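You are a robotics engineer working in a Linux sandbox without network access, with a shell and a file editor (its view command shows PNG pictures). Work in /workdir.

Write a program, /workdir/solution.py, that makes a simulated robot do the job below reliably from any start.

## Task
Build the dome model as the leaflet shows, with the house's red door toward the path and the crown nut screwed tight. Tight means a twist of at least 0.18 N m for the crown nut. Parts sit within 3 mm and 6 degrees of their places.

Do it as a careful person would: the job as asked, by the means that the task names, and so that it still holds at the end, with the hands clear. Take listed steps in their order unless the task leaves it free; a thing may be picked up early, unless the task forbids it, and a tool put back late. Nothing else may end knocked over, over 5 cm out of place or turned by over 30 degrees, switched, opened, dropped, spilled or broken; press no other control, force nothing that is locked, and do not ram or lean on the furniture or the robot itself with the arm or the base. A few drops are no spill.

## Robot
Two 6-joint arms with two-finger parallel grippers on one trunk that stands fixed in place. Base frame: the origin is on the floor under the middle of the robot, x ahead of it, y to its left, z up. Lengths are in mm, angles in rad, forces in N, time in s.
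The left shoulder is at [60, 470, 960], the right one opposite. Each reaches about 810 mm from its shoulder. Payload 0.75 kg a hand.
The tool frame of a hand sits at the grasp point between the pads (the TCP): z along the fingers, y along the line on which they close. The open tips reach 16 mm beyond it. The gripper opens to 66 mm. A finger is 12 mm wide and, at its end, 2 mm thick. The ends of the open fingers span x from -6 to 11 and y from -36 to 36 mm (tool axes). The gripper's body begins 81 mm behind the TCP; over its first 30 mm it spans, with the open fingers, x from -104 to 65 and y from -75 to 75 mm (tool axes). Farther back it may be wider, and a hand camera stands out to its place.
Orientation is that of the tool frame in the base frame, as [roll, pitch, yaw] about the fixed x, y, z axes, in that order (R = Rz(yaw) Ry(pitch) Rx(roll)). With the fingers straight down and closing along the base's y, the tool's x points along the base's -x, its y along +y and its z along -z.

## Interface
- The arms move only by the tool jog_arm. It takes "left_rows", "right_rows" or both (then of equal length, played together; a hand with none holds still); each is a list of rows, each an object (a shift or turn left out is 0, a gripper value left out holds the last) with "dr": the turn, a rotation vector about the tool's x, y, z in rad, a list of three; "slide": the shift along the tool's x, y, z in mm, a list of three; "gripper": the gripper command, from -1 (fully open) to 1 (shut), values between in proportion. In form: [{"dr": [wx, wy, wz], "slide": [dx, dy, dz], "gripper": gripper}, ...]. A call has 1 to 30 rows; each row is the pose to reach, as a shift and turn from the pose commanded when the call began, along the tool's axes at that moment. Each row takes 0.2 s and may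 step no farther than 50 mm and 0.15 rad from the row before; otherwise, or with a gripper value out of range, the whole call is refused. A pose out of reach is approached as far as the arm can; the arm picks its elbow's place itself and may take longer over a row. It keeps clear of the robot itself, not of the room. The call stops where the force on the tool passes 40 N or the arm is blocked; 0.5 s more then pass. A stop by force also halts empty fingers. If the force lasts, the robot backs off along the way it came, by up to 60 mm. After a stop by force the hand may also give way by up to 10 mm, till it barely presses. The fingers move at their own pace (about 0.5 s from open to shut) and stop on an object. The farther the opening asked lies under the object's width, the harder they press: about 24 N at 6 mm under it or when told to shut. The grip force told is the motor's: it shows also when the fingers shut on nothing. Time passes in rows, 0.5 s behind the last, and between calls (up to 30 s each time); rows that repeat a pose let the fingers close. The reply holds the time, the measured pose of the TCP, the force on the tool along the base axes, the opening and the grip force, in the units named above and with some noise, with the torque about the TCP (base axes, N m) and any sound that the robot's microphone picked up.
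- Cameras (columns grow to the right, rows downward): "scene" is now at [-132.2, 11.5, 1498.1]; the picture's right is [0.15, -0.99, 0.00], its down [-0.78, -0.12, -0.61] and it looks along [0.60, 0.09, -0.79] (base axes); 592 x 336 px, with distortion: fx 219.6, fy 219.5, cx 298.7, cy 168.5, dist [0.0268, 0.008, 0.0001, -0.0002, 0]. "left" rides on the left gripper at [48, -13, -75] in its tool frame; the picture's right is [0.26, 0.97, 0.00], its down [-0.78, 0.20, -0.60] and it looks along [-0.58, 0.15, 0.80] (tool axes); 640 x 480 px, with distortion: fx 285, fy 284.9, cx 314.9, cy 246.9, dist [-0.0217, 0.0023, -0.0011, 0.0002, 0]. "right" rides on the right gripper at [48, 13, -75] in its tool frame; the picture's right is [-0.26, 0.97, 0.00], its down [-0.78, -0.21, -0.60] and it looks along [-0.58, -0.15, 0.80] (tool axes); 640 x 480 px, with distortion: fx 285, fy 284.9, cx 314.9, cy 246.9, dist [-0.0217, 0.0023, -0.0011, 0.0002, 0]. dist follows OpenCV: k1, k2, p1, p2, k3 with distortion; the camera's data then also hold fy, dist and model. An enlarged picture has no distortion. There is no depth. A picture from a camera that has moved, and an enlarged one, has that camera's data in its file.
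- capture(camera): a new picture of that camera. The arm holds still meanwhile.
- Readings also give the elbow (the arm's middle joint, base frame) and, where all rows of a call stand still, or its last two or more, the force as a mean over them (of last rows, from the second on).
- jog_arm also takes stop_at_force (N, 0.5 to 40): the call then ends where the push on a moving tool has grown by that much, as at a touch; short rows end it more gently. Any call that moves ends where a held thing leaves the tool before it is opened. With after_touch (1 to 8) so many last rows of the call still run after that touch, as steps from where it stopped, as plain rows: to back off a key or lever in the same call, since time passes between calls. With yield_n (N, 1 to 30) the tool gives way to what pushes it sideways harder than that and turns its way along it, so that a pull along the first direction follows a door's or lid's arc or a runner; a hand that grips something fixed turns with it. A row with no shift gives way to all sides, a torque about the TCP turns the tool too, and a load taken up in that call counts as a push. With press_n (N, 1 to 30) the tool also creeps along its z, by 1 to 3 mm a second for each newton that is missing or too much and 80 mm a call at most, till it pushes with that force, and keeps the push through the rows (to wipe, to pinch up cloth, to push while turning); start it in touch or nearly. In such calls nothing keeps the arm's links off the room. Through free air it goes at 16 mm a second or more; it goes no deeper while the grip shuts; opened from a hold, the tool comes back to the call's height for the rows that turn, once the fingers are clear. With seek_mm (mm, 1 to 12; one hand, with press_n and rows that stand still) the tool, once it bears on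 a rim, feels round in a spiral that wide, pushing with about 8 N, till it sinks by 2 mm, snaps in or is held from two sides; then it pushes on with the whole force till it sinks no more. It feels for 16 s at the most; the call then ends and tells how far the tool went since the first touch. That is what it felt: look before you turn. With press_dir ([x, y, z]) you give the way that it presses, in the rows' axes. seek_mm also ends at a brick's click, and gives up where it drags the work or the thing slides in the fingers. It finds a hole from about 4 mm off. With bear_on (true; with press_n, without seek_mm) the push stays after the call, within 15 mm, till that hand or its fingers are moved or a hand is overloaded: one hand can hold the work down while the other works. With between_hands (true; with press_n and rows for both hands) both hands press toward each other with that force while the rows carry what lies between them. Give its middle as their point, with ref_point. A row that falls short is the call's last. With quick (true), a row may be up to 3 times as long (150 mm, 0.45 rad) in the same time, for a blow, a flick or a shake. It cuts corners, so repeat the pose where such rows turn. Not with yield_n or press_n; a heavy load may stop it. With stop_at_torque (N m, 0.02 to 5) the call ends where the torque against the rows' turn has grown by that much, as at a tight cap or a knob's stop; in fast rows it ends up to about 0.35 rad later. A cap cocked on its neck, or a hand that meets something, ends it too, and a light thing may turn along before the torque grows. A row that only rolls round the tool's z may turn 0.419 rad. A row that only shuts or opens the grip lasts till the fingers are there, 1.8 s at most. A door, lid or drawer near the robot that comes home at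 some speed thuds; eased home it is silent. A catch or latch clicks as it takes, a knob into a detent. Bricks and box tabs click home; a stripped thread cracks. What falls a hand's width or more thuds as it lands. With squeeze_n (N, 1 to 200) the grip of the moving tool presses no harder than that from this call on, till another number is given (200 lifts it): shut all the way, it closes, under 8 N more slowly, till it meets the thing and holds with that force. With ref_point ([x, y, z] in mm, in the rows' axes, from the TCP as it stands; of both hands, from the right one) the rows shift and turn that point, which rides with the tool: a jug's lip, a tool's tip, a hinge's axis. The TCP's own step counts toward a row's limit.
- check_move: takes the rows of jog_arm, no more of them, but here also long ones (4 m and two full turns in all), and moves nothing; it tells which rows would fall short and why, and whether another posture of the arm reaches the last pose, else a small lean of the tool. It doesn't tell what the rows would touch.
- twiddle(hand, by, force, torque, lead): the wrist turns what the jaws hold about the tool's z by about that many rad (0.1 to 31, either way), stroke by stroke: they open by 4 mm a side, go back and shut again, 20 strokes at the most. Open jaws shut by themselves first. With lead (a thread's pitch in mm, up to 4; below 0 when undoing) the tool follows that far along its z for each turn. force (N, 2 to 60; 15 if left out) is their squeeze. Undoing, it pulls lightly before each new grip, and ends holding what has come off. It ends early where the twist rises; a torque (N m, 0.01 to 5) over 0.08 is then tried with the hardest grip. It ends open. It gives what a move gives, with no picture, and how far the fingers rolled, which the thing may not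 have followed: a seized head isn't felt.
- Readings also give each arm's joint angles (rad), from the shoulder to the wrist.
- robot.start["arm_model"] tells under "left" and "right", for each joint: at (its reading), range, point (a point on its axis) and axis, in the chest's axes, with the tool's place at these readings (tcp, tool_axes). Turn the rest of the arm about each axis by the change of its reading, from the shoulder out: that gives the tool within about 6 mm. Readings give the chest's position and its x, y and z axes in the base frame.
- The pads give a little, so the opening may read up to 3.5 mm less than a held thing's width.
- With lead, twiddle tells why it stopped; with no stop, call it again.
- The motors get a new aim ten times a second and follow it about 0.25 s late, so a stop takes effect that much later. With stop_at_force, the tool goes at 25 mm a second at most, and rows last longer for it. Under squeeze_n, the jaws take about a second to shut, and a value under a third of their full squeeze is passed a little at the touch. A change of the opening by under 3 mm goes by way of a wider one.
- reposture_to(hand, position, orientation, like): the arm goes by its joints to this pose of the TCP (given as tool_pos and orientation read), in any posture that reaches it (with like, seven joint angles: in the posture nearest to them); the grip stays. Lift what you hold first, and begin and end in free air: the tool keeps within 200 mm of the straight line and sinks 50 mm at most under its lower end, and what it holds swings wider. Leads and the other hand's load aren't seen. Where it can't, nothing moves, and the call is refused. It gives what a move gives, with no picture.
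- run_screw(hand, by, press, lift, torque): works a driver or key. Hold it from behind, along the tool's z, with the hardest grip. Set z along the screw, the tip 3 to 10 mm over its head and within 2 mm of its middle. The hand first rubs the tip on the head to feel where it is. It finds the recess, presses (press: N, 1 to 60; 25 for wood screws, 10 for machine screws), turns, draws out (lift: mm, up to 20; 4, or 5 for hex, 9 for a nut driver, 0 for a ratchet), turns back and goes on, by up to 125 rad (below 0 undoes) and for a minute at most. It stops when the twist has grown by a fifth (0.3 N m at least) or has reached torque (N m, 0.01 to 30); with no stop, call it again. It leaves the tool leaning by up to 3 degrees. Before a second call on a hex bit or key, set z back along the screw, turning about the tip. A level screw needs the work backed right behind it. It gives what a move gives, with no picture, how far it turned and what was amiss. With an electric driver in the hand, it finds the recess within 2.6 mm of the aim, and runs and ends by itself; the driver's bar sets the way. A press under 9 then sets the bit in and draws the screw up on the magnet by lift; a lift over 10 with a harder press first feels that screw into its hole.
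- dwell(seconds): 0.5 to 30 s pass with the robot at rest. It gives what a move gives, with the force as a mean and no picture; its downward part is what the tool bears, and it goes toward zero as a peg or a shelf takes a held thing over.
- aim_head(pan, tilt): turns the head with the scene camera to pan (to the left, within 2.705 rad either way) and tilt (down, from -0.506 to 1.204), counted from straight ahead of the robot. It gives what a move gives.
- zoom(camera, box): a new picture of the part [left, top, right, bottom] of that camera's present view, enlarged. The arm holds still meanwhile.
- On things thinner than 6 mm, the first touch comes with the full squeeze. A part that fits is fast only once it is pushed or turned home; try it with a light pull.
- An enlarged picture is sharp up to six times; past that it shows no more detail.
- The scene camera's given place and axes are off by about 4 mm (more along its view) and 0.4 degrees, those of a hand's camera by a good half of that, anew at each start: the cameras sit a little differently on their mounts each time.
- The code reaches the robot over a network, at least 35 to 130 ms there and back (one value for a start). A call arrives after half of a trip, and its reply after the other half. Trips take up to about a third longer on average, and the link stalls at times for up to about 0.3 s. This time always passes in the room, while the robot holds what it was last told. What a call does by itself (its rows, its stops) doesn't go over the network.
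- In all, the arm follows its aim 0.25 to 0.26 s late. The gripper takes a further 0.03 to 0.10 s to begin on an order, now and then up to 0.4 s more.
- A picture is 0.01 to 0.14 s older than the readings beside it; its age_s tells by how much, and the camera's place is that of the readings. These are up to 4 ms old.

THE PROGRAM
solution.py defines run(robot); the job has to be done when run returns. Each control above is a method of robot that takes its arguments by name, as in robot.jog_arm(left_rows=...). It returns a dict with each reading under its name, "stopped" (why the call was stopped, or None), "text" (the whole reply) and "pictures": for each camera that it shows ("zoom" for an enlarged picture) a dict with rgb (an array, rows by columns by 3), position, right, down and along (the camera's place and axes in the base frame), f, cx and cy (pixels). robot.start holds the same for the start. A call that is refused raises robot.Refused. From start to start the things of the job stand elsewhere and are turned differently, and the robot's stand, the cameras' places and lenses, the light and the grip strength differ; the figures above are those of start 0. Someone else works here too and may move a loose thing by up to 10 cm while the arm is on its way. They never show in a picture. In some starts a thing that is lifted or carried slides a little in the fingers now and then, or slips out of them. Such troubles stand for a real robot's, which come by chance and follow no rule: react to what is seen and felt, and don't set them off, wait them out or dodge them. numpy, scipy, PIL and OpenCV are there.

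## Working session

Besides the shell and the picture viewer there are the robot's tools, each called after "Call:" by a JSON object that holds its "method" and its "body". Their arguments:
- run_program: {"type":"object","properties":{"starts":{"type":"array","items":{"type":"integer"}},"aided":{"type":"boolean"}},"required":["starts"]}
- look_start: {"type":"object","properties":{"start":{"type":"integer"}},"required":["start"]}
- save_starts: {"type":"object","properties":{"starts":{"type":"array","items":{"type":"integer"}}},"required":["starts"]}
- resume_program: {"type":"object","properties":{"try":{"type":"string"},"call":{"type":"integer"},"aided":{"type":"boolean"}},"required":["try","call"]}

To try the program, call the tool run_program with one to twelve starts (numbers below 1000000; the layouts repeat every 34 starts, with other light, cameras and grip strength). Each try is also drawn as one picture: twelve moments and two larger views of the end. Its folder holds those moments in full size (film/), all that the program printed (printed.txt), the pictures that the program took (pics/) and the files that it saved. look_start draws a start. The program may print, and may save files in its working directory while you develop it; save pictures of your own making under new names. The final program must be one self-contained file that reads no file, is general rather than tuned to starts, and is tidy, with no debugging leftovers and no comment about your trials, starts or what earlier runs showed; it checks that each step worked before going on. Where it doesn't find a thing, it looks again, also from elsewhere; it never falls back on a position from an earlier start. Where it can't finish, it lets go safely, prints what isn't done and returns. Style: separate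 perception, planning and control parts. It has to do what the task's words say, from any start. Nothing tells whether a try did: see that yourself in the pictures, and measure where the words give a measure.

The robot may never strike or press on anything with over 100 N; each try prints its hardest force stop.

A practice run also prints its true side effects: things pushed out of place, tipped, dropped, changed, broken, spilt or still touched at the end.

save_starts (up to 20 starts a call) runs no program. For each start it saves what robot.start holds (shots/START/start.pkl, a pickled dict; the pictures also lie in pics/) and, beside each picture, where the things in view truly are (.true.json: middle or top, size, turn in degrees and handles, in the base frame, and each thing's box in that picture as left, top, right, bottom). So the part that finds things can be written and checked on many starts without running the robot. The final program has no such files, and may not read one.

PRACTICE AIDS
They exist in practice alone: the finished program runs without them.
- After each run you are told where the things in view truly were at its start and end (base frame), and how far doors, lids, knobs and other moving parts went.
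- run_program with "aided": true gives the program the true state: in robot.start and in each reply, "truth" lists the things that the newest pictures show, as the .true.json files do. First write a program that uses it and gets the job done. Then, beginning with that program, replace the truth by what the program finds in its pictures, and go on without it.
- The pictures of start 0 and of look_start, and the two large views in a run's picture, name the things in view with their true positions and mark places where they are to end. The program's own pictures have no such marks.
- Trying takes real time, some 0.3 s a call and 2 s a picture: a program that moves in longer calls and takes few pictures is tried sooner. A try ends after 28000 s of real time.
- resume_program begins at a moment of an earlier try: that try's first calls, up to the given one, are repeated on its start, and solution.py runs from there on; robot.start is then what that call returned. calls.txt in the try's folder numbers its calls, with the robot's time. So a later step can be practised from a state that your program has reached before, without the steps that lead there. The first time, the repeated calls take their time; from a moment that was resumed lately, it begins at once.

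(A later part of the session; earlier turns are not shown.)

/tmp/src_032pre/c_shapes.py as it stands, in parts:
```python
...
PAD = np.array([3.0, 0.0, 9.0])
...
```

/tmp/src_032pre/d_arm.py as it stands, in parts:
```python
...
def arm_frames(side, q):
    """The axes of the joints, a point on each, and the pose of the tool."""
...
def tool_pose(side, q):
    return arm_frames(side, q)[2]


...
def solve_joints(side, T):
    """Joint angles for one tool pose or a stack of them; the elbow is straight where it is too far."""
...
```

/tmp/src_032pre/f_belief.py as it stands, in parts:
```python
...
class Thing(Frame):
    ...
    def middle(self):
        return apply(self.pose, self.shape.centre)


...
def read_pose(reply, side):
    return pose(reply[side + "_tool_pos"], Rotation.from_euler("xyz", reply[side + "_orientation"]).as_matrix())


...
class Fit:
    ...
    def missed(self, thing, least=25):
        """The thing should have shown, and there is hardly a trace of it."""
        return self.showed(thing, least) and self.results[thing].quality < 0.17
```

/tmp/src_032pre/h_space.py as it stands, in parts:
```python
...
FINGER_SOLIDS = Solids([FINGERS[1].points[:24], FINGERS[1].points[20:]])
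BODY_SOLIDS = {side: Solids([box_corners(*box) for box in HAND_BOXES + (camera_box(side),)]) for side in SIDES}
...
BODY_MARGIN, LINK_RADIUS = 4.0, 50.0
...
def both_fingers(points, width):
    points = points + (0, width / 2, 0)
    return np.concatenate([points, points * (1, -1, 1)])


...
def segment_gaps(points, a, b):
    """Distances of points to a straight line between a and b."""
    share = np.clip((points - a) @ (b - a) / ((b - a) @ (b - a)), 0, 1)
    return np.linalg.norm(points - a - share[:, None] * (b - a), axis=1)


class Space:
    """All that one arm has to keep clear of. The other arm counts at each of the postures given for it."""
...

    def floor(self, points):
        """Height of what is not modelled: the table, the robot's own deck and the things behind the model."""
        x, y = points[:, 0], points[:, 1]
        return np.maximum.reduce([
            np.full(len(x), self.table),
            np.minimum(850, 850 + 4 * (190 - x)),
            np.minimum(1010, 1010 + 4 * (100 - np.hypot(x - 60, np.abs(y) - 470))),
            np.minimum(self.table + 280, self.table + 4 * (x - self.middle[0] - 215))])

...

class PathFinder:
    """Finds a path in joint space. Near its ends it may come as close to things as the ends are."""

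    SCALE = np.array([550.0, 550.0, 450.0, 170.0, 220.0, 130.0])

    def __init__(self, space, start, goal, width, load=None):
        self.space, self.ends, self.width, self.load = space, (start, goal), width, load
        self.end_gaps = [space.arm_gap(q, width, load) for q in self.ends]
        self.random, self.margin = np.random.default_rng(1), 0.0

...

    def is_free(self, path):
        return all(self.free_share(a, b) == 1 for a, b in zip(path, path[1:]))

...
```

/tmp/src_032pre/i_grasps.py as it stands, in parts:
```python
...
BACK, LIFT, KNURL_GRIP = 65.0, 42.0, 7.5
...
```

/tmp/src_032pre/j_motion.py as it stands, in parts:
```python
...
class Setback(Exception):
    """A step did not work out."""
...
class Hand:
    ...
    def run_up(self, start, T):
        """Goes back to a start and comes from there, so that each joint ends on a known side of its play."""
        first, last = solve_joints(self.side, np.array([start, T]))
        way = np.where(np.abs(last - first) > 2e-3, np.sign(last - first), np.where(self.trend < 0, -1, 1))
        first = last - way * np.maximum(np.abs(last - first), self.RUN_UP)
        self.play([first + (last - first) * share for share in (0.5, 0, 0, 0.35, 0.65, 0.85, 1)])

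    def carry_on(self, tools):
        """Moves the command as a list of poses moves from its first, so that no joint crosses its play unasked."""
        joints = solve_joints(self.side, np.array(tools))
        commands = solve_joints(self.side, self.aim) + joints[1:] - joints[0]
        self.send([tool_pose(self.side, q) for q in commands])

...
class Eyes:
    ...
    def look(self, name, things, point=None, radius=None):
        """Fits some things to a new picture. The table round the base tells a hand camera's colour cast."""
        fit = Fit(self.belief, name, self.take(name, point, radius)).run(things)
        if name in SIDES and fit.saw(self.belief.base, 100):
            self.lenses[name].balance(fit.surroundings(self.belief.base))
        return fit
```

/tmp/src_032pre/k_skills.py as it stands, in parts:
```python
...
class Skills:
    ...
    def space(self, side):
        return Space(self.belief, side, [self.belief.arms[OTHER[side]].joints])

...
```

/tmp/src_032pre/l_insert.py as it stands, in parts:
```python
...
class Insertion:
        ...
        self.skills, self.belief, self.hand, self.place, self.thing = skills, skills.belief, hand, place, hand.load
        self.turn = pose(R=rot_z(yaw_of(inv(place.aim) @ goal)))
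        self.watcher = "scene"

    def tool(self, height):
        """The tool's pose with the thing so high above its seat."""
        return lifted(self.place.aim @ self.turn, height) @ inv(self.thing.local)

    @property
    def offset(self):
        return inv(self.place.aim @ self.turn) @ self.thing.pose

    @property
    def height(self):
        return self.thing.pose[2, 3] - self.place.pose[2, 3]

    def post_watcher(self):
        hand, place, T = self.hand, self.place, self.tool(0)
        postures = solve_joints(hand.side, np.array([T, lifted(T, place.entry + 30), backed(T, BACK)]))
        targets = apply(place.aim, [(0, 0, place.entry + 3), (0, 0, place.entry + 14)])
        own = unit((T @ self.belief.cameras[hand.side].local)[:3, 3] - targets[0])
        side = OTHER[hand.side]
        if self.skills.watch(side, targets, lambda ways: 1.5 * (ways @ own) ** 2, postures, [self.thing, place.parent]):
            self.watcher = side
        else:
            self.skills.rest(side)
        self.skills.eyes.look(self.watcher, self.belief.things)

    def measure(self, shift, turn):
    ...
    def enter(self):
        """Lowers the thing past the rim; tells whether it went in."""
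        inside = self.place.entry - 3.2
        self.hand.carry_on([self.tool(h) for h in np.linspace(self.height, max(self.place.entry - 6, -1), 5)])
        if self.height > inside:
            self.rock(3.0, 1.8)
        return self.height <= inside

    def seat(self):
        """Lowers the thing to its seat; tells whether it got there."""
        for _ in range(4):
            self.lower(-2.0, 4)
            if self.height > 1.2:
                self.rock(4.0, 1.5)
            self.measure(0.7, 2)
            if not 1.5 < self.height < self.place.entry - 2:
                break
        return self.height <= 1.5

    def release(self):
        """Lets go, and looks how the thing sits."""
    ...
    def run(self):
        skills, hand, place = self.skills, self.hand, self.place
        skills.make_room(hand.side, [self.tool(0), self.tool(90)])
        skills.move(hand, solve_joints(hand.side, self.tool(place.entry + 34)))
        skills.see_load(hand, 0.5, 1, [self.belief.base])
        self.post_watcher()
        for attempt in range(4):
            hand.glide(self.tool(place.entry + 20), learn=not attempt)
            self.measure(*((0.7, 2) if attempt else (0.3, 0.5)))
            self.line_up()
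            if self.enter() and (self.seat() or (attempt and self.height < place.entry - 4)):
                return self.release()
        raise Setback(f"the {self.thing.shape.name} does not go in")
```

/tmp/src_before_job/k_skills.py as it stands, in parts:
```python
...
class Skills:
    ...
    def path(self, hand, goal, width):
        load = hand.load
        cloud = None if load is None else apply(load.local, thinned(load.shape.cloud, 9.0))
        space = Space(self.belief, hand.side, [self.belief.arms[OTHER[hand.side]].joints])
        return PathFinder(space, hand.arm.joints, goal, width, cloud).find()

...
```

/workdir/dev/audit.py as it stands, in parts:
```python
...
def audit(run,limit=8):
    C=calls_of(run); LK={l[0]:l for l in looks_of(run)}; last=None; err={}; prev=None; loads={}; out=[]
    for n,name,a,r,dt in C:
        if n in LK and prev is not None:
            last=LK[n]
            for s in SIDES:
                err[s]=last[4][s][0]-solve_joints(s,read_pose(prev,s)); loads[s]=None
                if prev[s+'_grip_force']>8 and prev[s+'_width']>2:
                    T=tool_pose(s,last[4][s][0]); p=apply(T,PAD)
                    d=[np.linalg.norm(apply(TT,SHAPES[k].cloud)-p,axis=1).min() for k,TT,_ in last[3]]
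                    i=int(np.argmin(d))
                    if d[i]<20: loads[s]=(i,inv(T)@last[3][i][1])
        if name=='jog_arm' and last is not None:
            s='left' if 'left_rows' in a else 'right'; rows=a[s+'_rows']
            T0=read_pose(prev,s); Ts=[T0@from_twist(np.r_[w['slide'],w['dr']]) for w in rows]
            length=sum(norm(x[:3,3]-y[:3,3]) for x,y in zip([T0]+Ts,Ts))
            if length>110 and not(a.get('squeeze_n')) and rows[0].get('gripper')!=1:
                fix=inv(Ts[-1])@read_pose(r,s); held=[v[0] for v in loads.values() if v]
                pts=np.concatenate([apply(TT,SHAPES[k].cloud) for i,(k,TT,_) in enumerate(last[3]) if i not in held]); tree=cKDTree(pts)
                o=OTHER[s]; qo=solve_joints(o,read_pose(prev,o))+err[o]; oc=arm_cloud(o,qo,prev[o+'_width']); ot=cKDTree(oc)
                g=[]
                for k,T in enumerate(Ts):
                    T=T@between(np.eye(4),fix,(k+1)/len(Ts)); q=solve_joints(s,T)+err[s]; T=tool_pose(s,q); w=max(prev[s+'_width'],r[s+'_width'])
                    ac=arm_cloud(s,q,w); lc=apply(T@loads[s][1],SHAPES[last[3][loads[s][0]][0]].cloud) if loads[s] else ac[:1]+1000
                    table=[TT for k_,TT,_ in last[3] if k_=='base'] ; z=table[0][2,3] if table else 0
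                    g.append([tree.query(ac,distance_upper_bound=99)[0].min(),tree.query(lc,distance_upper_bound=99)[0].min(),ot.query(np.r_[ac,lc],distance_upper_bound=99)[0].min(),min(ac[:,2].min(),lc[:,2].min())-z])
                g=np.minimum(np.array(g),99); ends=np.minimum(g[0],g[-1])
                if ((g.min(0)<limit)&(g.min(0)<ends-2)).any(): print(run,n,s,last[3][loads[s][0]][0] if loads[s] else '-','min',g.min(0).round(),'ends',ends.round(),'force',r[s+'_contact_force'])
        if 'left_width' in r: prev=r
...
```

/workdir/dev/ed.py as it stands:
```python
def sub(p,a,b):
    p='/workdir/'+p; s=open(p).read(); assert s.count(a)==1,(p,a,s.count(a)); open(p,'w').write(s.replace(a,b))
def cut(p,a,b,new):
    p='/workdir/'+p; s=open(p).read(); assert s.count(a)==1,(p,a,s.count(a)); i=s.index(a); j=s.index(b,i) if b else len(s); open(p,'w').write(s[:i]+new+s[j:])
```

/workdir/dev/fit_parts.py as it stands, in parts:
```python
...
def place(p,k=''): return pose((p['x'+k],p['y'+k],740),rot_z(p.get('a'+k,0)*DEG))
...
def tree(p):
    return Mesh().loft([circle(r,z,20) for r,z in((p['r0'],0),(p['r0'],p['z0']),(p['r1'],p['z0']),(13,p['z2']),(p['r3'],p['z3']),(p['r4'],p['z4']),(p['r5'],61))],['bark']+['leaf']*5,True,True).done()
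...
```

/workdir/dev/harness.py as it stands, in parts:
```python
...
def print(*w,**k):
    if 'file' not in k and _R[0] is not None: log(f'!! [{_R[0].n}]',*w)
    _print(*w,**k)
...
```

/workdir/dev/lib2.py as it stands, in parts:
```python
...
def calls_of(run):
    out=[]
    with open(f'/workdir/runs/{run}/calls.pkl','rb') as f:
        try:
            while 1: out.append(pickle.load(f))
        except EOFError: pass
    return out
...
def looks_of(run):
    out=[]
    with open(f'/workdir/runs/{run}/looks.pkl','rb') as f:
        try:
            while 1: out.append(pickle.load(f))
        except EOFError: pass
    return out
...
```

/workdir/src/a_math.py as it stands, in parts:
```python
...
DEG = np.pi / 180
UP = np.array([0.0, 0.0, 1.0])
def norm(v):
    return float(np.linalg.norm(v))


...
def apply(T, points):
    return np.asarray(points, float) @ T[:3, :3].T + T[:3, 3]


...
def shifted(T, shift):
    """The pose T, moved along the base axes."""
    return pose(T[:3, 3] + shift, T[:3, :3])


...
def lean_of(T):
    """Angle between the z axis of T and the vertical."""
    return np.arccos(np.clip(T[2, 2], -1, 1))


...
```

```bash
cd /workdir; python3 - <<'P'
import sys; sys.path.insert(0,'dev')
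from ed import *
sub('dev/audit.py',"if length>110 and","if norm(Ts[-1][:3,3]-T0[:3,3])>75 and")
cut('src/h_space.py','''    def floor(self, points):''','''class PathFinder:''','''    def heights(self, points):
        """Clearances above what has no shape here: the table, the robot's deck, its shoulders and the things
        behind the model."""
        x, y, z = points.T
        floors = [np.full(len(x), self.table),
                  np.minimum(850, 850 + 4 * (190 - x)),
                  np.minimum(1010, 1010 + 4 * (100 - np.hypot(x - 60, np.abs(y) - 470))),
                  np.minimum(self.table + 280, self.table + 4 * (x - self.middle[0] - 215))]
        return (z - floors).min(1)

    def hand_gaps(self, T, width, most):
        corners = [apply(T, both_fingers(FINGER_SOLIDS.corners, width)),
                   apply(T, BODY_SOLIDS[self.side].corners) - BODY_MARGIN * UP]
        local = (self.points - T[:3, 3]) @ T[:3, :3]
        return np.append(self.heights(np.concatenate(corners)), hand_gap(self.side, local, width, most))

    def load_gaps(self, points, most):
        return np.append(self.heights(points), min(most, self.tree.query(points, distance_upper_bound=most + 4)[0].min() - 4))

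    def arm_gaps(self, q, width, load, most):
        """Clearances of each part of an arm to each kind of obstacle; load is a cloud of points in its tool's frame."""
        _, points, T = arm_frames(self.side, q)
        shoulder, elbow, wrist = points[1:4]
        links = np.append(self.heights(points[2:4]), segment_gaps(self.sparse, elbow, wrist).min())
        gaps = [links - LINK_RADIUS, self.hand_gaps(T, width, most)]
        if load is not None:
            load = apply(T, load)
            own = min(segment_gaps(load, elbow, wrist).min(), segment_gaps(load, shoulder, elbow).min())
            gaps += [self.load_gaps(load, most), [own - LINK_RADIUS]]
        return np.concatenate(gaps)

    def hand_gap(self, T, width, most=MOST):
        return self.hand_gaps(T, width, most).min()

    def load_gap(self, points, most=MOST):
        return self.load_gaps(points, most).min()

    def arm_gap(self, q, width, most=MOST):
        return self.arm_gaps(q, width, None, most).min()


''')
cut('src/h_space.py','''    """Finds a path in joint space. Near''','''    def is_free(''','''    """Finds a path in joint space. Near its ends it may come as close to an obstacle as the ends are."""

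    SCALE = np.array([550.0, 550.0, 450.0, 170.0, 220.0, 130.0])

    def __init__(self, space, start, goal, width, load=None):
        self.space, self.ends, self.width, self.load = space, np.array([start, goal]), width, load
        gaps = np.array([space.arm_gaps(q, width, load, Space.MOST) for q in self.ends])
        self.end_gaps = np.minimum(gaps, np.maximum(gaps.min(1, keepdims=True), 12))
        self.pace = 1.0 if load is None else min(1.0, 130 / np.linalg.norm(load, axis=1).max())
        self.random, self.margin = np.random.default_rng(1), 0.0

    def distance(self, a, b):
        return np.linalg.norm((a - b) * self.SCALE, axis=-1)

    def slack(self, q):
        needed = np.minimum((self.end_gaps - 3 + 0.12 * self.distance(q, self.ends)[:, None]).min(0), self.margin)
        return (self.space.arm_gaps(q, self.width, self.load, needed.max() + 30) - needed).min()

    def free_share(self, a, b):
        """How much of the straight way from a to b is free."""
        length, gone, free = self.distance(a, b) + 1e-6, 0.0, 0.0
        while True:
            slack = self.slack(a + (b - a) * gone / length)
            if slack < 0:
                return free / length
            if gone >= length:
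                return 1.0
            free, gone = gone, min(length, gone + self.pace * (8 + 0.7 * slack))

''')
sub('src/l_insert.py','''        self.skills.eyes.look(self.watcher, self.belief.things)
''','''        if self.skills.eyes.look(self.watcher, self.belief.things).missed(self.belief.base):
            raise Setback("the base is not where it was")
''')
P
grep -n "\.height(\|\.floor(\|arm_gap(" src/*.py dev/mock.py; sed -n '1,/^class Hold/p' src/i_grasps.py | sed -n '/^def posture_cost/,$p'
cat > /tmp/t7.py <<'P'
import sys; sys.path.insert(0,'/workdir/dev')
from lib2 import *
for run,n0,n1,s in (('031_start1',587,593,'right'),('031_start14',540,547,'left')):
    C={c[0]:c for c in calls_of(run)}; LK={l[0]:l for l in looks_of(run)}; l=LK[n0]
    nut=[T for k,T,q in l[3] if k=='nut'][0]
    prev=[C[k][3] for k in range(n0+1) if k in C and 'left_width' in C[k][3]][-1]
    err=l[4][s][0]-solve_joints(s,read_pose(prev,s))
    for n in range(n0-9,n1):
        if C[n][1]=='jog_arm':
            r=C[n][3]; q=solve_joints(s,read_pose(r,s)); T=tool_pose(s,q+err)
            print(n,len(C[n][2][s+'_rows']),apply(T,PAD)-nut[:3,3]-KNURL_GRIP*UP,r[s+'_contact_force'],r[s+'_width'],q)
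P
python3 /tmp/t7.py
```

```text
src/b_mesh.py:98:    cells = np.floor(points / spacing + 0.37) @ (1.0, 1e4, 1e8)
src/h_space.py:119:    def arm_gap(self, q, width, most=MOST):
src/i_grasps.py:150:        return sum(min(space.arm_gap(q, width, most=4), 4) for q in joints) + 300 * min(joint_room(joints).min(), 0)
src/i_grasps.py:253:            if self.spaces[side].arm_gap(q, OPEN, most=35) < 30 or segment_gaps(other, elbow, wrist).min() < 80:
src/i_swing.py:31:            free[i] = space.arm_gap(q[i], 42, most=4) > 2
src/i_views.py:44:        if space.arm_gap(q, OPEN, most=42) > 40:
def posture_cost(side, stacks, least=0.06):
    """How ill the arm stands at the worst of several stacks of tool poses; infinite if out of reach."""
    q = solve_joints(side, np.asarray(stacks))
    room = joint_room(q).min(0)
    jump = np.abs(q - q[0]).max((0, -1))
    straight = 1.5 * np.maximum(0.6 - q[0, ..., 4], 0) + 1.5 * np.maximum(0.85 - q[..., 2].min(0), 0)
    cost = np.maximum(1 - room / 0.3, 0) ** 2 + straight + 0.03 * np.abs(q[0, ..., 3:]).sum(-1)
    return np.where((room > least) & (jump < 0.9), cost, np.inf)


def clearance_cost(space, checks, ease=0.0):
    """Cost of the tightest of some (tool pose, opening, least clearance); infinite if one is too tight."""
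    spare = 8.0
    for T, width, least in checks:
        spare = min(spare, space.hand_gap(T, width, least + max(spare, 0)) - least)
        if spare < -ease:
            return np.inf
    return 0.7 * (1 - spare / 8) ** 2


def pick_costs(space, tools, widths, more=0.0):
    """Costs of picking up with each tool pose, on top of some other costs."""
    costs = posture_cost(space.side, [tools, doorstep(tools), lifted(tools, LIFT)]) + more
    for i in np.flatnonzero(np.isfinite(costs)):
        T, wide = tools[i], opening(widths[i])
        costs[i] += clearance_cost(space, [(T, wide, 1.5), (backed(T, 20), wide, 4), (backed(T, 40), wide, 5),
                                           (doorstep(T), wide, 14), (lifted(T, 20), widths[i], 3),
                                           (lifted(T, LIFT), widths[i], 5)])
    return costs


def place_costs(space, tools, widths, ease=0.0):
    """Costs of setting a thing down with each tool pose; ease lets the hand come closer to things."""
    costs = posture_cost(space.side, [tools, backed(tools, BACK), lifted(tools, LIFT + 15)], 0.1 - 0.03 * ease)
    for i in np.flatnonzero(np.isfinite(costs)):
        T, wide = tools[i], loosened(widths[i])
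        costs[i] += clearance_cost(space, [(T, wide, 1.5), (backed(T, 20), wide, 4), (backed(T, 40), wide, 5),
                                           (backed(T, BACK), wide, 8), (lifted(T, 20), widths[i], 3),
                                           (lifted(T, LIFT), widths[i], 6)], ease)
    return costs


def way_out(space, T, width):
    """A pose to which an empty hand can go straight from among things; back along its fingers if that is free."""
    def merit(end):
        joints = solve_joints(space.side, np.array([between(T, end, share) for share in (0.15, 0.3, 0.5, 0.75, 1)]))
        return sum(min(space.arm_gap(q, width, most=4), 4) for q in joints) + 300 * min(joint_room(joints).min(), 0)
    ends = [backed(T, BACK), doorstep(T), backed(T, 30), lifted(T, LIFT)]
    return ends[np.argmax([merit(end) - 2 * k for k, end in enumerate(ends)])]


class Hold:
578 28 [ 0.529 -1.274  8.368] [-7.6, -10.1, 1.6] 23.6 [ 0.911  0.945  0.692 -0.655  0.964  1.001]
580 24 [ 0.974 -1.843  6.455] [-7.1, -4.0, 1.2] 40.7 [ 0.602  0.959  0.673  0.638  0.982 -1.034]
581 7 [ 3.253 -0.299 12.2  ] [2.0, 1.0, 1.9] 40.7 [ 0.602  0.962  0.652  0.638  0.984 -1.034]
582 7 [ 1.41   0.645 11.499] [2.4, 1.0, 2.9] 40.7 [ 0.605  0.965  0.646  0.634  0.993 -1.026]
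583 28 [ 1.952 -0.576 10.864] [-7.4, -9.1, 2.9] 25.0 [ 0.911  0.948  0.682 -0.66   0.965  0.999]
585 24 [ 1.813 -1.901  7.574] [2.4, 0.7, 2.2] 41.0 [ 0.601  0.959  0.67   0.642  0.981 -1.045]
586 28 [ 1.816 -0.86   7.755] [-7.3, -9.3, -0.3] 23.6 [ 0.91   0.955  0.676 -0.653  0.97   1.   ]
588 24 [ 0.107 -0.375  2.148] [5.6, 3.5, 2.8] 41.6 [ 0.606  0.964  0.674  0.636  0.977 -1.036]
589 7 [-1.27   0.399  6.799] [-8.1, -5.0, -0.4] 41.6 [ 0.606  0.949  0.693  0.648  0.967 -1.047]
590 7 [ 2.452 -0.32  15.074] [2.4, 2.9, 1.9] 41.6 [ 0.603  0.957  0.651  0.635  0.99  -1.029]
591 7 [ 1.285 -2.103  5.782] [3.7, 3.2, 1.0] 41.6 [ 0.601  0.957  0.678  0.642  0.977 -1.045]
592 7 [ 2.172  0.699 11.894] [2.1, 1.4, 2.5] 41.6 [ 0.604  0.961  0.654  0.637  0.983 -1.034]
533 26 [-0.191  1.419 27.927] [-4.6, 7.7, 0.0] 40.9 [-0.927  0.733  0.987  0.693  1.083 -1.132]
534 12 [-0.071  1.627 14.257] [7.9, -12.0, 0.3] 40.9 [-0.96   0.971  0.582  0.734  1.438 -1.334]
535 7 [-0.705  1.434  5.11 ] [9.6, -14.6, -1.2] 40.9 [-0.961  0.963  0.63   0.739  1.405 -1.355]
536 7 [-0.711  1.484  6.524] [10.9, -14.9, -0.7] 40.9 [-0.961  0.969  0.612  0.735  1.417 -1.342]
537 7 [-1.98   2.044  8.36 ] [9.4, -12.1, -1.7] 40.9 [-0.96   0.952  0.637  0.732  1.406 -1.348]
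538 30 [-0.57   1.088  9.161] [-7.2, 4.6, 1.8] 23.5 [-0.609  0.686  1.136 -0.569  0.902  1.101]
539 13 [-0.053  1.356  9.378] [-12.0, 7.2, 0.4] 23.5 [-0.553  0.938  0.666 -0.631  1.377  1.386]
541 26 [-0.962 -0.42  27.468] [-6.0, 8.4, -0.3] 40.7 [-0.934  0.744  0.969  0.703  1.1   -1.159]
542 12 [-0.225 -1.104 17.633] [5.6, -7.4, 1.2] 40.7 [-0.962  0.965  0.585  0.732  1.428 -1.331]
543 7 [-0.149  2.021  4.125] [8.9, -13.4, -0.2] 40.7 [-0.959  0.968  0.622  0.735  1.409 -1.344]
544 7 [-1.082  1.995  5.342] [10.0, -14.4, -0.5] 40.7 [-0.96   0.961  0.629  0.733  1.407 -1.345]
545 7 [ 0.012  0.635 13.077] [7.8, -11.5, 0.9] 40.7 [-0.961  0.964  0.602  0.735  1.421 -1.34 ]
546 7 [0.059 1.271 4.645] [10.1, -13.7, -0.7] 40.7 [-0.959  0.974  0.607  0.732  1.416 -1.336]
```

```bash
cd /workdir; python3 - <<'P'
import sys; sys.path.insert(0,'dev')
from ed import *
sub('src/l_insert.py','''    def post_watcher(self):''','''    @property
    def caught(self):
        """One end of the thing has stayed behind, so that it leans."""
        return lean_of(self.offset) > 3.5 * DEG

    def post_watcher(self):''')
sub('src/l_insert.py','''            if not 1.5 < self.height < self.place.entry - 2:''','''            if self.caught or not 1.5 < self.height < self.place.entry - 2:''')
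sub('src/l_insert.py','''            if self.enter() and (self.seat() or (attempt and self.height < place.entry - 4)):
                return self.release()
''','''            deep = self.enter() and (self.seat() or (attempt > 0 and self.height < place.entry - 4))
            if deep and (attempt > 1 or not self.caught):
                return self.release()
''')
sub('src/m_screw.py','''        for _ in range(4):
            miss = apply(hand.arm.pose, PAD) - apply(self.tool(turn), PAD)
            if -1.7 < miss[2] < 2.7 and norm(miss[:2]) < 2.5:
                return
            hand.run_up(self.tool(turn, 18), self.tool(turn))
''','''        for attempt in range(7):
            miss, ease = apply(hand.arm.pose, PAD) - apply(self.tool(turn), PAD), 1 + 0.1 * attempt
            if -1.7 < miss[2] / ease < 2.7 and norm(miss[:2]) / ease < 2.5:
                return
            if miss[2] > 0 and attempt % 3 < 2:
                hand.carry_on([shifted(hand.arm.pose, -share * miss) for share in (0, 0.4, 0.8)])
            else:
                hand.run_up(self.tool(turn, 18), self.tool(turn, 1))
''')
P
sed -n '/^def shifted/,/^def backed/p' src/a_math.py; dev/mk.sh dev/harness.py; cd dev; (time python3 mock.py 8 > /tmp/m8.txt 2>&1) 2>&1 | grep real & (python3 mock.py 2 > /tmp/m2.txt 2>&1); wait; tail -n 8 /tmp/m8.txt /tmp/m2.txt | cut -c1-250
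```

```text
def shifted(T, shift):
    """The pose T, moved along the base axes."""
    return pose(T[:3, 3] + shift, T[:3, :3])


def yaw_of(T):
    return np.arctan2(T[1, 0] - T[0, 1], T[0, 0] + T[1, 1])


def lean_of(T):
    """Angle between the z axis of T and the vertical."""
    return np.arccos(np.clip(T[2, 2], -1, 1))


def heading(angle):
    return np.array([np.cos(angle), np.sin(angle), 0.0])


def turn_between(a, b):
    """The shortest rotation that takes direction a to direction b."""
    axis = np.cross(a, b)
    return rot(unit(axis) * np.arctan2(norm(axis), np.dot(a, b)))

3223 solution.py
real	2m22.949s
==> /tmp/m8.txt <==
8 seated 13 turned 38 hits {} 142s

==> /tmp/m2.txt <==
2 seated 13 turned 38 hits {} 145s
```

```bash
cd /workdir; rm -rf /tmp/src_032; cp -r src /tmp/src_032
df -h /workdir | tail -1; du -sh runs
```

```text
/dev/vda        252G  5.3G   76G   7% /
3.7G	runs
```

Call:
{"method": "run_program", "body": {"starts": [0,2,4,15,16,17,18,19,42,45,40,44]}}

```text
start 0: the program ran to its end; ended at 1443 s after 809 calls; force stops 0; side effects: none; picture: runs/032_start0/film.png
truly, at the start (base frame, mm): plywood rib middle [645.0, 400.0, 818.0], turned 180.0 degrees; plywood rib middle [645.0, 363.0, 818.0], turned 180.0 degrees; plywood rib middle [645.0, 326.0, 818.0], turned 180.0 degrees; plywood rib middle [645.0, 289.0, 818.0], turned 180.0 degrees; plywood rib middle [645.0, 252.0, 818.0], turned 180.0 degrees; plywood rib middle [645.0, 215.0, 818.0], turned 180.0 degrees; model tree middle [502.0, 181.0, 770.0], turned -121.0 degrees; model tree middle [603.0, 513.0, 770.0], turned 85.0 degrees; dome mast middle [469.0, 480.0, 816.0], turned 108.0 degrees; model house middle [403.0, -230.0, 756.0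], turned -11.0 degrees; house roof middle [550.0, -217.0, 753.0], turned -73.0 degrees; pink hoop middle [595.0, -395.0, 746.0], turned -1.0 degrees; crown nut middle [412.0, -369.0, 748.0], turned 69.0 degrees; round turf base middle [570.0, 0.0, 761.0], turned -90.0 degrees
truly, at the end (base frame, mm): plywood rib middle [510.0, 34.0, 827.0], turned 150.0 degrees; plywood rib middle [509.0, -33.0, 827.0], turned -150.0 degrees; plywood rib middle [569.0, 67.0, 827.0], turned 90.0 degrees; plywood rib middle [567.0, -68.0, 827.0], turned -90.0 degrees; plywood rib middle [627.0, 33.0, 827.0], turned 30.0 degrees; plywood rib middle [626.0, -34.0, 827.0], turned -30.0 degrees; model tree middle [601.0, -56.0, 788.0], turned 175.0 degrees; model tree middle [601.0, 56.0, 788.0], turned 87.0 degrees; dome mast middle [568.0, 0.0, 834.0], turned 26.0 degrees; model house middle [507.0, 0.0, 774.0], turned -90.0 degrees; house roof middle [507.0, 1.0, 796.0], turned -90.0 degrees; pink hoop middle [568.0, 0.0, 850.0], turned -49.0 degrees; crown nut middle [568.0, 0.0, 904.0], turned -165.0 degrees
Setback: the house and its place do not show as expected
Setback: the house and its place do not show as expected
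Setback: the house and its place do not show as expected
The model is built and the crown nut is tight.

start 2: the program ran to its end; ended at 1141 s after 678 calls; force stops 0; side effects: none; picture: runs/032_start2/film.png
truly, at the start (base frame, mm): plywood rib middle [545.0, 500.0, 818.0], turned -180.0 degrees; plywood rib middle [545.0, 463.0, 818.0], turned -180.0 degrees; plywood rib middle [545.0, 426.0, 818.0], turned -180.0 degrees; plywood rib middle [545.0, 389.0, 818.0], turned -180.0 degrees; plywood rib middle [545.0, 352.0, 818.0], turned -180.0 degrees; plywood rib middle [545.0, 315.0, 818.0], turned -180.0 degrees; model tree middle [283.0, 246.0, 770.0], turned 31.0 degrees; model tree middle [429.0, 395.0, 770.0], turned -177.0 degrees; dome mast middle [319.0, 463.0, 816.0], turned 158.0 degrees; model house middle [295.0, -238.0, 756.0], turned -138.0 degrees; house roof middle [363.0, -99.0, 753.0], turned 18.0 degrees; pink hoop middle [530.0, -322.0, 746.0], turned 123.0 degrees; crown nut middle [310.0, -322.0, 748.0], turned 171.0 degrees; round turf base middle [470.0, 100.0, 761.0], turned -90.0 degrees
truly, at the end (base frame, mm): plywood rib middle [413.0, 141.0, 827.0], turned 144.0 degrees; plywood rib middle [406.0, 73.0, 827.0], turned -156.0 degrees; plywood rib middle [476.0, 168.0, 827.0], turned 85.0 degrees; plywood rib middle [461.0, 33.0, 827.0], turned -96.0 degrees; plywood rib middle [531.0, 127.0, 827.0], turned 24.0 degrees; plywood rib middle [523.0, 59.0, 827.0], turned -36.0 degrees; model tree middle [496.0, 41.0, 788.0], turned 99.0 degrees; model tree middle [507.0, 153.0, 788.0], turned -172.0 degrees; dome mast middle [468.0, 100.0, 834.0], turned -100.0 degrees; model house middle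 [407.0, 106.0, 774.0], turned -96.0 degrees; house roof middle [408.0, 106.0, 796.0], turned 84.0 degrees; pink hoop middle [468.0, 101.0, 850.0], turned 101.0 degrees; crown nut middle [468.0, 100.0, 904.0], turned 67.0 degrees
Setback: the right hand lost sight of the hoop
The model is built and the crown nut is tight.

start 4: the program ran to its end; ended at 1341 s after 713 calls; force stops 0; side effects: none; picture: runs/032_start4/film.png
truly, at the start (base frame, mm): plywood rib middle [595.0, 400.0, 818.0], turned -180.0 degrees; plywood rib middle [595.0, 363.0, 818.0], turned -180.0 degrees; plywood rib middle [595.0, 326.0, 818.0], turned -180.0 degrees; plywood rib middle [595.0, 289.0, 818.0], turned -180.0 degrees; plywood rib middle [595.0, 252.0, 818.0], turned -180.0 degrees; plywood rib middle [595.0, 215.0, 818.0], turned -180.0 degrees; model tree middle [340.0, 159.0, 770.0], turned 7.0 degrees; model tree middle [339.0, 276.0, 770.0], turned -22.0 degrees; dome mast middle [477.0, 198.0, 816.0], turned -114.0 degrees; model house middle [334.0, -3.0, 756.0], turned 93.0 degrees; house roof middle [397.0, -245.0, 753.0], turned 163.0 degrees; pink hoop middle [576.0, -272.0, 746.0], turned 91.0 degrees; crown nut middle [432.0, -486.0, 748.0], turned -178.0 degrees; round turf base middle [520.0, 0.0, 761.0], turned -90.0 degrees
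truly, at the end (base frame, mm): plywood rib middle [462.0, 34.0, 827.0], turned 150.0 degrees; plywood rib middle [461.0, -33.0, 827.0], turned -150.0 degrees; plywood rib middle [521.0, 67.0, 827.0], turned 90.0 degrees; plywood rib middle [519.0, -67.0, 827.0], turned -90.0 degrees; plywood rib middle [579.0, 33.0, 827.0], turned 30.0 degrees; plywood rib middle [578.0, -35.0, 827.0], turned -29.0 degrees; model tree middle [553.0, -56.0, 788.0], turned 37.0 degrees; model tree middle [553.0, 56.0, 788.0], turned 38.0 degrees; dome mast middle [520.0, 0.0, 834.0], turned -154.0 degrees; model house middle [458.0, 1.0, 774.0], turned -90.0 degrees; house roof middle [459.0, 1.0, 796.0], turned -90.0 degrees; pink hoop middle [520.0, 1.0, 850.0], turned -171.0 degrees; crown nut middle [520.0, 0.0, 904.0], turned -54.0 degrees
The model is built and the crown nut is tight.

start 15: the program ran to its end; ended at 1674 s after 965 calls; force stops 0; side effects: none; picture: runs/032_start15/film.png
truly, at the start (base frame, mm): plywood rib middle [595.0, 350.0, 818.0], turned 180.0 degrees; plywood rib middle [595.0, 313.0, 818.0], turned 180.0 degrees; plywood rib middle [595.0, 276.0, 818.0], turned 180.0 degrees; plywood rib middle [595.0, 239.0, 818.0], turned 180.0 degrees; plywood rib middle [595.0, 202.0, 818.0], turned 180.0 degrees; plywood rib middle [595.0, 165.0, 818.0], turned 180.0 degrees; model tree middle [476.0, 252.0, 770.0], turned -122.0 degrees; model tree middle [356.0, 271.0, 770.0], turned -57.0 degrees; dome mast middle [393.0, 158.0, 816.0], turned -39.0 degrees; model house middle [346.0, -523.0, 756.0], turned -110.0 degrees; house roof middle [464.0, -328.0, 753.0], turned -8.0 degrees; pink hoop middle [626.0, -385.0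, 746.0], turned -86.0 degrees; crown nut middle [352.0, -321.0, 748.0], turned -125.0 degrees; round turf base middle [520.0, -50.0, 761.0], turned -90.0 degrees
truly, at the end (base frame, mm): plywood rib middle [471.0, -3.0, 827.0], turned 152.0 degrees; plywood rib middle [472.0, -71.0, 827.0], turned -149.0 degrees; plywood rib middle [529.0, 31.0, 827.0], turned 91.0 degrees; plywood rib middle [531.0, -104.0, 827.0], turned -88.0 degrees; plywood rib middle [588.0, -2.0, 827.0], turned 32.0 degrees; plywood rib middle [589.0, -69.0, 827.0], turned -29.0 degrees; model tree middle [564.0, -92.0, 788.0], turned -156.0 degrees; model tree middle [562.0, 20.0, 788.0], turned 3.0 degrees; dome mast middle [530.0, -36.0, 834.0], turned -152.0 degrees; model house middle [468.0, -37.0, 774.0], turned -89.0 degrees; house roof middle [468.0, -37.0, 796.0], turned -89.0 degrees; pink hoop middle [529.0, -37.0, 850.0], turned -40.0 degrees; crown nut middle [530.0, -36.0, 904.0], turned 137.0 degrees
Setback: the house does not go in
Setback: the house does not go in
Setback: the fingers came off the nut
The model is built and the crown nut is tight.

start 16: the program ran to its end; ended at 1210 s after 660 calls; force stops 0; side effects: none; picture: runs/032_start16/film.png
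truly, at the start (base frame, mm): plywood rib middle [545.0, 450.0, 818.0], turned 180.0 degrees; plywood rib middle [545.0, 413.0, 818.0], turned 180.0 degrees; plywood rib middle [545.0, 376.0, 818.0], turned 180.0 degrees; plywood rib middle [545.0, 339.0, 818.0], turned 180.0 degrees; plywood rib middle [545.0, 302.0, 818.0], turned 180.0 degrees; plywood rib middle [545.0, 265.0, 818.0], turned 180.0 degrees; model tree middle [295.0, 395.0, 770.0], turned -179.0 degrees; model tree middle [480.0, 497.0, 779.0], turned -121.0 degrees; dome mast middle [402.0, 387.0, 825.0], turned 25.0 degrees; model house middle [329.0, -137.0, 756.0], turned -28.0 degrees; house roof middle [345.0, -303.0, 753.0], turned -176.0 degrees; pink hoop middle [542.0, -348.0, 746.0], turned 99.0 degrees; crown nut middle [346.0, -469.0, 748.0], turned 163.0 degrees; round turf base middle [470.0, 50.0, 761.0], turned -90.0 degrees
truly, at the end (base frame, mm): plywood rib middle [409.0, 87.0, 827.0], turned 151.0 degrees; plywood rib middle [409.0, 19.0, 827.0], turned -149.0 degrees; plywood rib middle [468.0, 120.0, 827.0], turned 91.0 degrees; plywood rib middle [467.0, -15.0, 827.0], turned -89.0 degrees; plywood rib middle [527.0, 86.0, 827.0], turned 31.0 degrees; plywood rib middle [526.0, 18.0, 827.0], turned -30.0 degrees; model tree middle [501.0, -3.0, 788.0], turned 72.0 degrees; model tree middle [501.0, 109.0, 788.0], turned -152.0 degrees; dome mast middle [468.0, 52.0, 834.0], turned 27.0 degrees; model house middle [406.0, 52.0, 774.0], turned -90.0 degrees; house roof middle [407.0, 53.0, 796.0], turned -90.0 degrees; pink hoop middle [467.0, 53.0, 850.0], turned -127.0 degrees; crown nut middle [468.0, 52.0, 904.0], turned 7.0 degrees
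The model is built and the crown nut is tight.

start 17: the program ran to its end; ended at 1422 s after 782 calls; force stops 0; side effects: none; picture: runs/032_start17/film.png
truly, at the start (base frame, mm): plywood rib middle [595.0, 350.0, 818.0], turned 180.0 degrees; plywood rib middle [595.0, 313.0, 818.0], turned 180.0 degrees; plywood rib middle [595.0, 276.0, 818.0], turned 180.0 degrees; plywood rib middle [595.0, 239.0, 818.0], turned 180.0 degrees; plywood rib middle [595.0, 202.0, 818.0], turned 180.0 degrees; plywood rib middle [595.0, 165.0, 818.0], turned 180.0 degrees; model tree middle [364.0, 399.0, 770.0], turned 180.0 degrees; model tree middle [453.0, 313.0, 779.0], turned 28.0 degrees; dome mast middle [379.0, 145.0, 816.0], turned -69.0 degrees; model house middle [409.0, -249.0, 756.0], turned 86.0 degrees; house roof middle [395.0, -333.0, 753.0], turned -96.0 degrees; pink hoop middle [643.0, -434.0, 746.0], turned -72.0 degrees; crown nut middle [404.0, -402.0, 748.0], turned 59.0 degrees; round turf base middle [520.0, -50.0, 761.0], turned -90.0 degrees
truly, at the end (base frame, mm): plywood rib middle [462.0, -15.0, 827.0], turned 150.0 degrees; plywood rib middle [462.0, -83.0, 827.0], turned -149.0 degrees; plywood rib middle [521.0, 17.0, 827.0], turned 90.0 degrees; plywood rib middle [520.0, -118.0, 827.0], turned -90.0 degrees; plywood rib middle [579.0, -17.0, 827.0], turned 30.0 degrees; plywood rib middle [579.0, -84.0, 827.0], turned -29.0 degrees; model tree middle [554.0, 6.0, 788.0], turned -34.0 degrees; model tree middle [553.0, -106.0, 788.0], turned 73.0 degrees; dome mast middle [520.0, -50.0, 834.0], turned -34.0 degrees; model house middle [458.0, -50.0, 774.0], turned -90.0 degrees; house roof middle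 [459.0, -49.0, 796.0], turned 90.0 degrees; pink hoop middle [520.0, -51.0, 850.0], turned -12.0 degrees; crown nut middle [520.0, -50.0, 904.0], turned -28.0 degrees
Setback: the right arm stopped: stopped in row 8 (right hand): the held thing left the tool; the commanded pose is now the measured one
Setback: the fingers came off the nut
The model is built and the crown nut is tight.

start 18: the program ran to its end; ended at 1017 s after 698 calls; force stops 0; side effects: none; picture: runs/032_start18/film.png
truly, at the start (base frame, mm): plywood rib middle [545.0, 350.0, 818.0], turned -180.0 degrees; plywood rib middle [545.0, 313.0, 818.0], turned -180.0 degrees; plywood rib middle [545.0, 276.0, 818.0], turned -180.0 degrees; plywood rib middle [545.0, 239.0, 818.0], turned -180.0 degrees; plywood rib middle [545.0, 202.0, 818.0], turned -180.0 degrees; plywood rib middle [545.0, 165.0, 818.0], turned -180.0 degrees; model tree middle [446.0, 315.0, 770.0], turned 41.0 degrees; model tree middle [437.0, 135.0, 770.0], turned 160.0 degrees; dome mast middle [515.0, 432.0, 816.0], turned 85.0 degrees; model house middle [359.0, -234.0, 756.0], turned 86.0 degrees; house roof middle [280.0, -132.0, 753.0], turned -6.0 degrees; pink hoop middle [549.0, -417.0, 746.0], turned -79.0 degrees; crown nut middle [338.0, -441.0, 748.0], turned 114.0 degrees; round turf base middle [470.0, -50.0, 761.0], turned -90.0 degrees
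truly, at the end (base frame, mm): plywood rib middle [411.0, -17.0, 827.0], turned 150.0 degrees; plywood rib middle [411.0, -84.0, 827.0], turned -150.0 degrees; plywood rib middle [469.0, 18.0, 827.0], turned 90.0 degrees; plywood rib middle [470.0, -117.0, 827.0], turned -90.0 degrees; plywood rib middle [527.0, -15.0, 827.0], turned 30.0 degrees; plywood rib middle [528.0, -83.0, 827.0], turned -30.0 degrees; model tree middle [502.0, 6.0, 788.0], turned -48.0 degrees; model tree middle [503.0, -105.0, 788.0], turned -155.0 degrees; dome mast middle [469.0, -49.0, 834.0], turned 153.0 degrees; model house middle [407.0, -50.0, 774.0], turned -89.0 degrees; house roof middle [407.0, -50.0, 796.0], turned -89.0 degrees; pink hoop middle [470.0, -49.0, 850.0], turned -5.0 degrees; crown nut middle [378.0, -515.0, 748.0], turned 113.0 degrees
Setback: the right hand lost sight of the nut
Setback: a part for the crown nut was not found
Setback: a part for the crown nut was not found
Setback: a part for the crown nut was not found
Setback: a part for the crown nut was not found
Setback: a part for the crown nut was not found
Setback: a part for the crown nut was not found
Setback: a part for the crown nut was not found
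Not done: crown nut, tightening the nut

start 19: the program ran to its end; ended at 1190 s after 704 calls; force stops 0; side effects: none; picture: runs/032_start19/film.png
truly, at the start (base frame, mm): plywood rib middle [545.0, 300.0, 818.0], turned 180.0 degrees; plywood rib middle [545.0, 263.0, 818.0], turned 180.0 degrees; plywood rib middle [545.0, 226.0, 818.0], turned 180.0 degrees; plywood rib middle [545.0, 189.0, 818.0], turned 180.0 degrees; plywood rib middle [545.0, 152.0, 818.0], turned 180.0 degrees; plywood rib middle [545.0, 115.0, 818.0], turned 180.0 degrees; model tree middle [539.0, 339.0, 779.0], turned 91.0 degrees; model tree middle [324.0, 389.0, 770.0], turned -128.0 degrees; dome mast middle [414.0, 396.0, 816.0], turned 71.0 degrees; model house middle [320.0, -434.0, 756.0], turned 29.0 degrees; house roof middle [335.0, -533.0, 753.0], turned -172.0 degrees; pink hoop middle [535.0, -437.0, 746.0], turned -111.0 degrees; crown nut middle [324.0, -348.0, 748.0], turned -127.0 degrees; round turf base middle [470.0, -100.0, 761.0], turned -90.0 degrees
truly, at the end (base frame, mm): plywood rib middle [412.0, -66.0, 827.0], turned 150.0 degrees; plywood rib middle [411.0, -133.0, 827.0], turned -149.0 degrees; plywood rib middle [470.0, -33.0, 827.0], turned 91.0 degrees; plywood rib middle [469.0, -167.0, 827.0], turned -90.0 degrees; plywood rib middle [529.0, -66.0, 827.0], turned 30.0 degrees; plywood rib middle [528.0, -134.0, 827.0], turned -30.0 degrees; model tree middle [503.0, -156.0, 788.0], turned 107.0 degrees; model tree middle [503.0, -44.0, 788.0], turned 95.0 degrees; dome mast middle [470.0, -100.0, 834.0], turned -33.0 degrees; model house middle [408.0, -100.0, 774.0], turned -90.0 degrees; house roof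 middle [408.0, -100.0, 796.0], turned -90.0 degrees; pink hoop middle [470.0, -100.0, 850.0], turned -38.0 degrees; crown nut middle [470.0, -100.0, 904.0], turned 95.0 degrees
Setback: the nut does not come tight on its seat
The model is built and the crown nut is tight.

start 42: the program ran to its end; ended at 981 s after 592 calls; force stops 0; side effects: none; picture: runs/032_start42/film.png
truly, at the start (base frame, mm): plywood rib middle [495.0, 500.0, 818.0], turned -180.0 degrees; plywood rib middle [495.0, 463.0, 818.0], turned -180.0 degrees; plywood rib middle [495.0, 426.0, 818.0], turned -180.0 degrees; plywood rib middle [495.0, 389.0, 818.0], turned -180.0 degrees; plywood rib middle [495.0, 352.0, 818.0], turned -180.0 degrees; plywood rib middle [495.0, 315.0, 818.0], turned -180.0 degrees; model tree middle [403.0, 308.0, 770.0], turned -65.0 degrees; model tree middle [311.0, 322.0, 779.0], turned -115.0 degrees; dome mast middle [353.0, 566.0, 816.0], turned 150.0 degrees; model house middle [359.0, -291.0, 756.0], turned 33.0 degrees; house roof middle [333.0, -127.0, 753.0], turned 17.0 degrees; pink hoop middle [555.0, -283.0, 746.0], turned 77.0 degrees; crown nut middle [525.0, -104.0, 748.0], turned 13.0 degrees; round turf base middle [420.0, 100.0, 761.0], turned -90.0 degrees; leaflet middle [744.0, 128.0, 873.0], turned -83.0 degrees
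truly, at the end (base frame, mm): plywood rib middle [361.0, 134.0, 827.0], turned 151.0 degrees; plywood rib middle [361.0, 66.0, 827.0], turned -149.0 degrees; plywood rib middle [420.0, 167.0, 827.0], turned 91.0 degrees; plywood rib middle [419.0, 31.0, 827.0], turned -89.0 degrees; plywood rib middle [478.0, 133.0, 827.0], turned 31.0 degrees; plywood rib middle [478.0, 66.0, 827.0], turned -29.0 degrees; model tree middle [453.0, 44.0, 788.0], turned -144.0 degrees; model tree middle [453.0, 156.0, 788.0], turned -132.0 degrees; dome mast middle [420.0, 100.0, 834.0], turned -153.0 degrees; model house middle [358.0, 99.0, 774.0], turned -90.0 degrees; house roof middle [358.0, 99.0, 796.0], turned 90.0 degrees; pink hoop middle [420.0, 99.0, 850.0], turned 168.0 degrees; crown nut middle [420.0, 100.0, 904.0], turned -11.0 degrees
The model is built and the crown nut is tight.

start 45: the program ran to its end; ended at 1308 s after 701 calls; force stops 0; side effects: none; picture: runs/032_start45/film.png
truly, at the start (base frame, mm): plywood rib middle [645.0, 400.0, 818.0], turned -180.0 degrees; plywood rib middle [645.0, 363.0, 818.0], turned -180.0 degrees; plywood rib middle [645.0, 326.0, 818.0], turned -180.0 degrees; plywood rib middle [645.0, 289.0, 818.0], turned -180.0 degrees; plywood rib middle [645.0, 252.0, 818.0], turned -180.0 degrees; plywood rib middle [645.0, 215.0, 818.0], turned -180.0 degrees; model tree middle [420.0, 312.0, 770.0], turned -5.0 degrees; model tree middle [391.0, 62.0, 770.0], turned -46.0 degrees; dome mast middle [471.0, 509.0, 816.0], turned 4.0 degrees; model house middle [487.0, -338.0, 756.0], turned -85.0 degrees; house roof middle [448.0, -426.0, 753.0], turned 26.0 degrees; pink hoop middle [653.0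, -285.0, 746.0], turned -95.0 degrees; crown nut middle [463.0, -216.0, 748.0], turned -82.0 degrees; round turf base middle [570.0, 0.0, 761.0], turned -90.0 degrees
truly, at the end (base frame, mm): plywood rib middle [510.0, 36.0, 827.0], turned 150.0 degrees; plywood rib middle [509.0, -32.0, 827.0], turned -150.0 degrees; plywood rib middle [569.0, 69.0, 827.0], turned 90.0 degrees; plywood rib middle [568.0, -66.0, 827.0], turned -90.0 degrees; plywood rib middle [627.0, 35.0, 827.0], turned 30.0 degrees; plywood rib middle [626.0, -33.0, 827.0], turned -30.0 degrees; model tree middle [602.0, 57.0, 788.0], turned -169.0 degrees; model tree middle [601.0, -54.0, 788.0], turned -95.0 degrees; dome mast middle [568.0, 2.0, 834.0], turned -93.0 degrees; model house middle [507.0, 2.0, 774.0], turned -90.0 degrees; house roof middle [507.0, 2.0, 796.0], turned -90.0 degrees; pink hoop middle [570.0, 2.0, 850.0], turned -68.0 degrees; crown nut middle [568.0, 2.0, 904.0], turned 41.0 degrees
The model is built and the crown nut is tight.

start 40: the program ran to its end; ended at 1363 s after 739 calls; force stops 0; side effects: none; picture: runs/032_start40/film.png
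truly, at the start (base frame, mm): plywood rib middle [595.0, 400.0, 818.0], turned -180.0 degrees; plywood rib middle [595.0, 363.0, 818.0], turned -180.0 degrees; plywood rib middle [595.0, 326.0, 818.0], turned -180.0 degrees; plywood rib middle [595.0, 289.0, 818.0], turned -180.0 degrees; plywood rib middle [595.0, 252.0, 818.0], turned -180.0 degrees; plywood rib middle [595.0, 215.0, 818.0], turned -180.0 degrees; model tree middle [338.0, 407.0, 770.0], turned 168.0 degrees; model tree middle [484.0, 425.0, 770.0], turned -177.0 degrees; dome mast middle [360.0, 285.0, 816.0], turned -54.0 degrees; model house middle [626.0, -207.0, 756.0], turned -109.0 degrees; house roof middle [375.0, -433.0, 753.0], turned -179.0 degrees; pink hoop middle [603.0, -416.0, 746.0], turned 103.0 degrees; crown nut middle [419.0, -345.0, 748.0], turned 178.0 degrees; round turf base middle [520.0, 0.0, 761.0], turned -90.0 degrees
truly, at the end (base frame, mm): plywood rib middle [458.0, 37.0, 827.0], turned 151.0 degrees; plywood rib middle [459.0, -31.0, 827.0], turned -148.0 degrees; plywood rib middle [516.0, 71.0, 827.0], turned 92.0 degrees; plywood rib middle [518.0, -64.0, 827.0], turned -89.0 degrees; plywood rib middle [575.0, 37.0, 827.0], turned 31.0 degrees; plywood rib middle [576.0, -30.0, 827.0], turned -28.0 degrees; model tree middle [551.0, -52.0, 788.0], turned -105.0 degrees; model tree middle [549.0, 60.0, 788.0], turned -161.0 degrees; dome mast middle [517.0, 3.0, 834.0], turned -152.0 degrees; model house middle [456.0, 2.0, 774.0], turned -89.0 degrees; house roof middle [456.0, 2.0, 796.0], turned -89.0 degrees; pink hoop middle [517.0, 3.0, 850.0], turned -151.0 degrees; crown nut middle [517.0, 3.0, 904.0], turned 80.0 degrees
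The model is built and the crown nut is tight.

start 44: the program ran to its end; ended at 1017 s after 604 calls; force stops 0; side effects: none; picture: runs/032_start44/film.png
truly, at the start (base frame, mm): plywood rib middle [495.0, 450.0, 818.0], turned 180.0 degrees; plywood rib middle [495.0, 413.0, 818.0], turned 180.0 degrees; plywood rib middle [495.0, 376.0, 818.0], turned 180.0 degrees; plywood rib middle [495.0, 339.0, 818.0], turned 180.0 degrees; plywood rib middle [495.0, 302.0, 818.0], turned 180.0 degrees; plywood rib middle [495.0, 265.0, 818.0], turned 180.0 degrees; model tree middle [269.0, 292.0, 770.0], turned -17.0 degrees; model tree middle [275.0, 567.0, 770.0], turned -24.0 degrees; dome mast middle [383.0, 518.0, 816.0], turned 121.0 degrees; model house middle [261.0, -177.0, 756.0], turned 58.0 degrees; house roof middle [386.0, -446.0, 753.0], turned -54.0 degrees; pink hoop middle [468.0, -249.0, 746.0], turned -180.0 degrees; crown nut middle [512.0, -422.0, 748.0], turned 54.0 degrees; round turf base middle [420.0, 50.0, 761.0], turned -90.0 degrees; leaflet middle [698.0, 148.0, 873.0], turned -86.0 degrees
truly, at the end (base frame, mm): plywood rib middle [362.0, 85.0, 827.0], turned 150.0 degrees; plywood rib middle [360.0, 18.0, 827.0], turned -150.0 degrees; plywood rib middle [421.0, 118.0, 827.0], turned 90.0 degrees; plywood rib middle [419.0, -17.0, 827.0], turned -90.0 degrees; plywood rib middle [479.0, 84.0, 827.0], turned 30.0 degrees; plywood rib middle [478.0, 16.0, 827.0], turned -30.0 degrees; model tree middle [452.0, -5.0, 788.0], turned 60.0 degrees; model tree middle [453.0, 106.0, 788.0], turned -10.0 degrees; dome mast middle [420.0, 51.0, 834.0], turned -154.0 degrees; model house middle [358.0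, 52.0, 774.0], turned -90.0 degrees; house roof middle [359.0, 52.0, 796.0], turned 90.0 degrees; pink hoop middle [420.0, 50.0, 850.0], turned -73.0 degrees; crown nut middle [420.0, 51.0, 904.0], turned 42.0 degrees
The model is built and the crown nut is tight.
```

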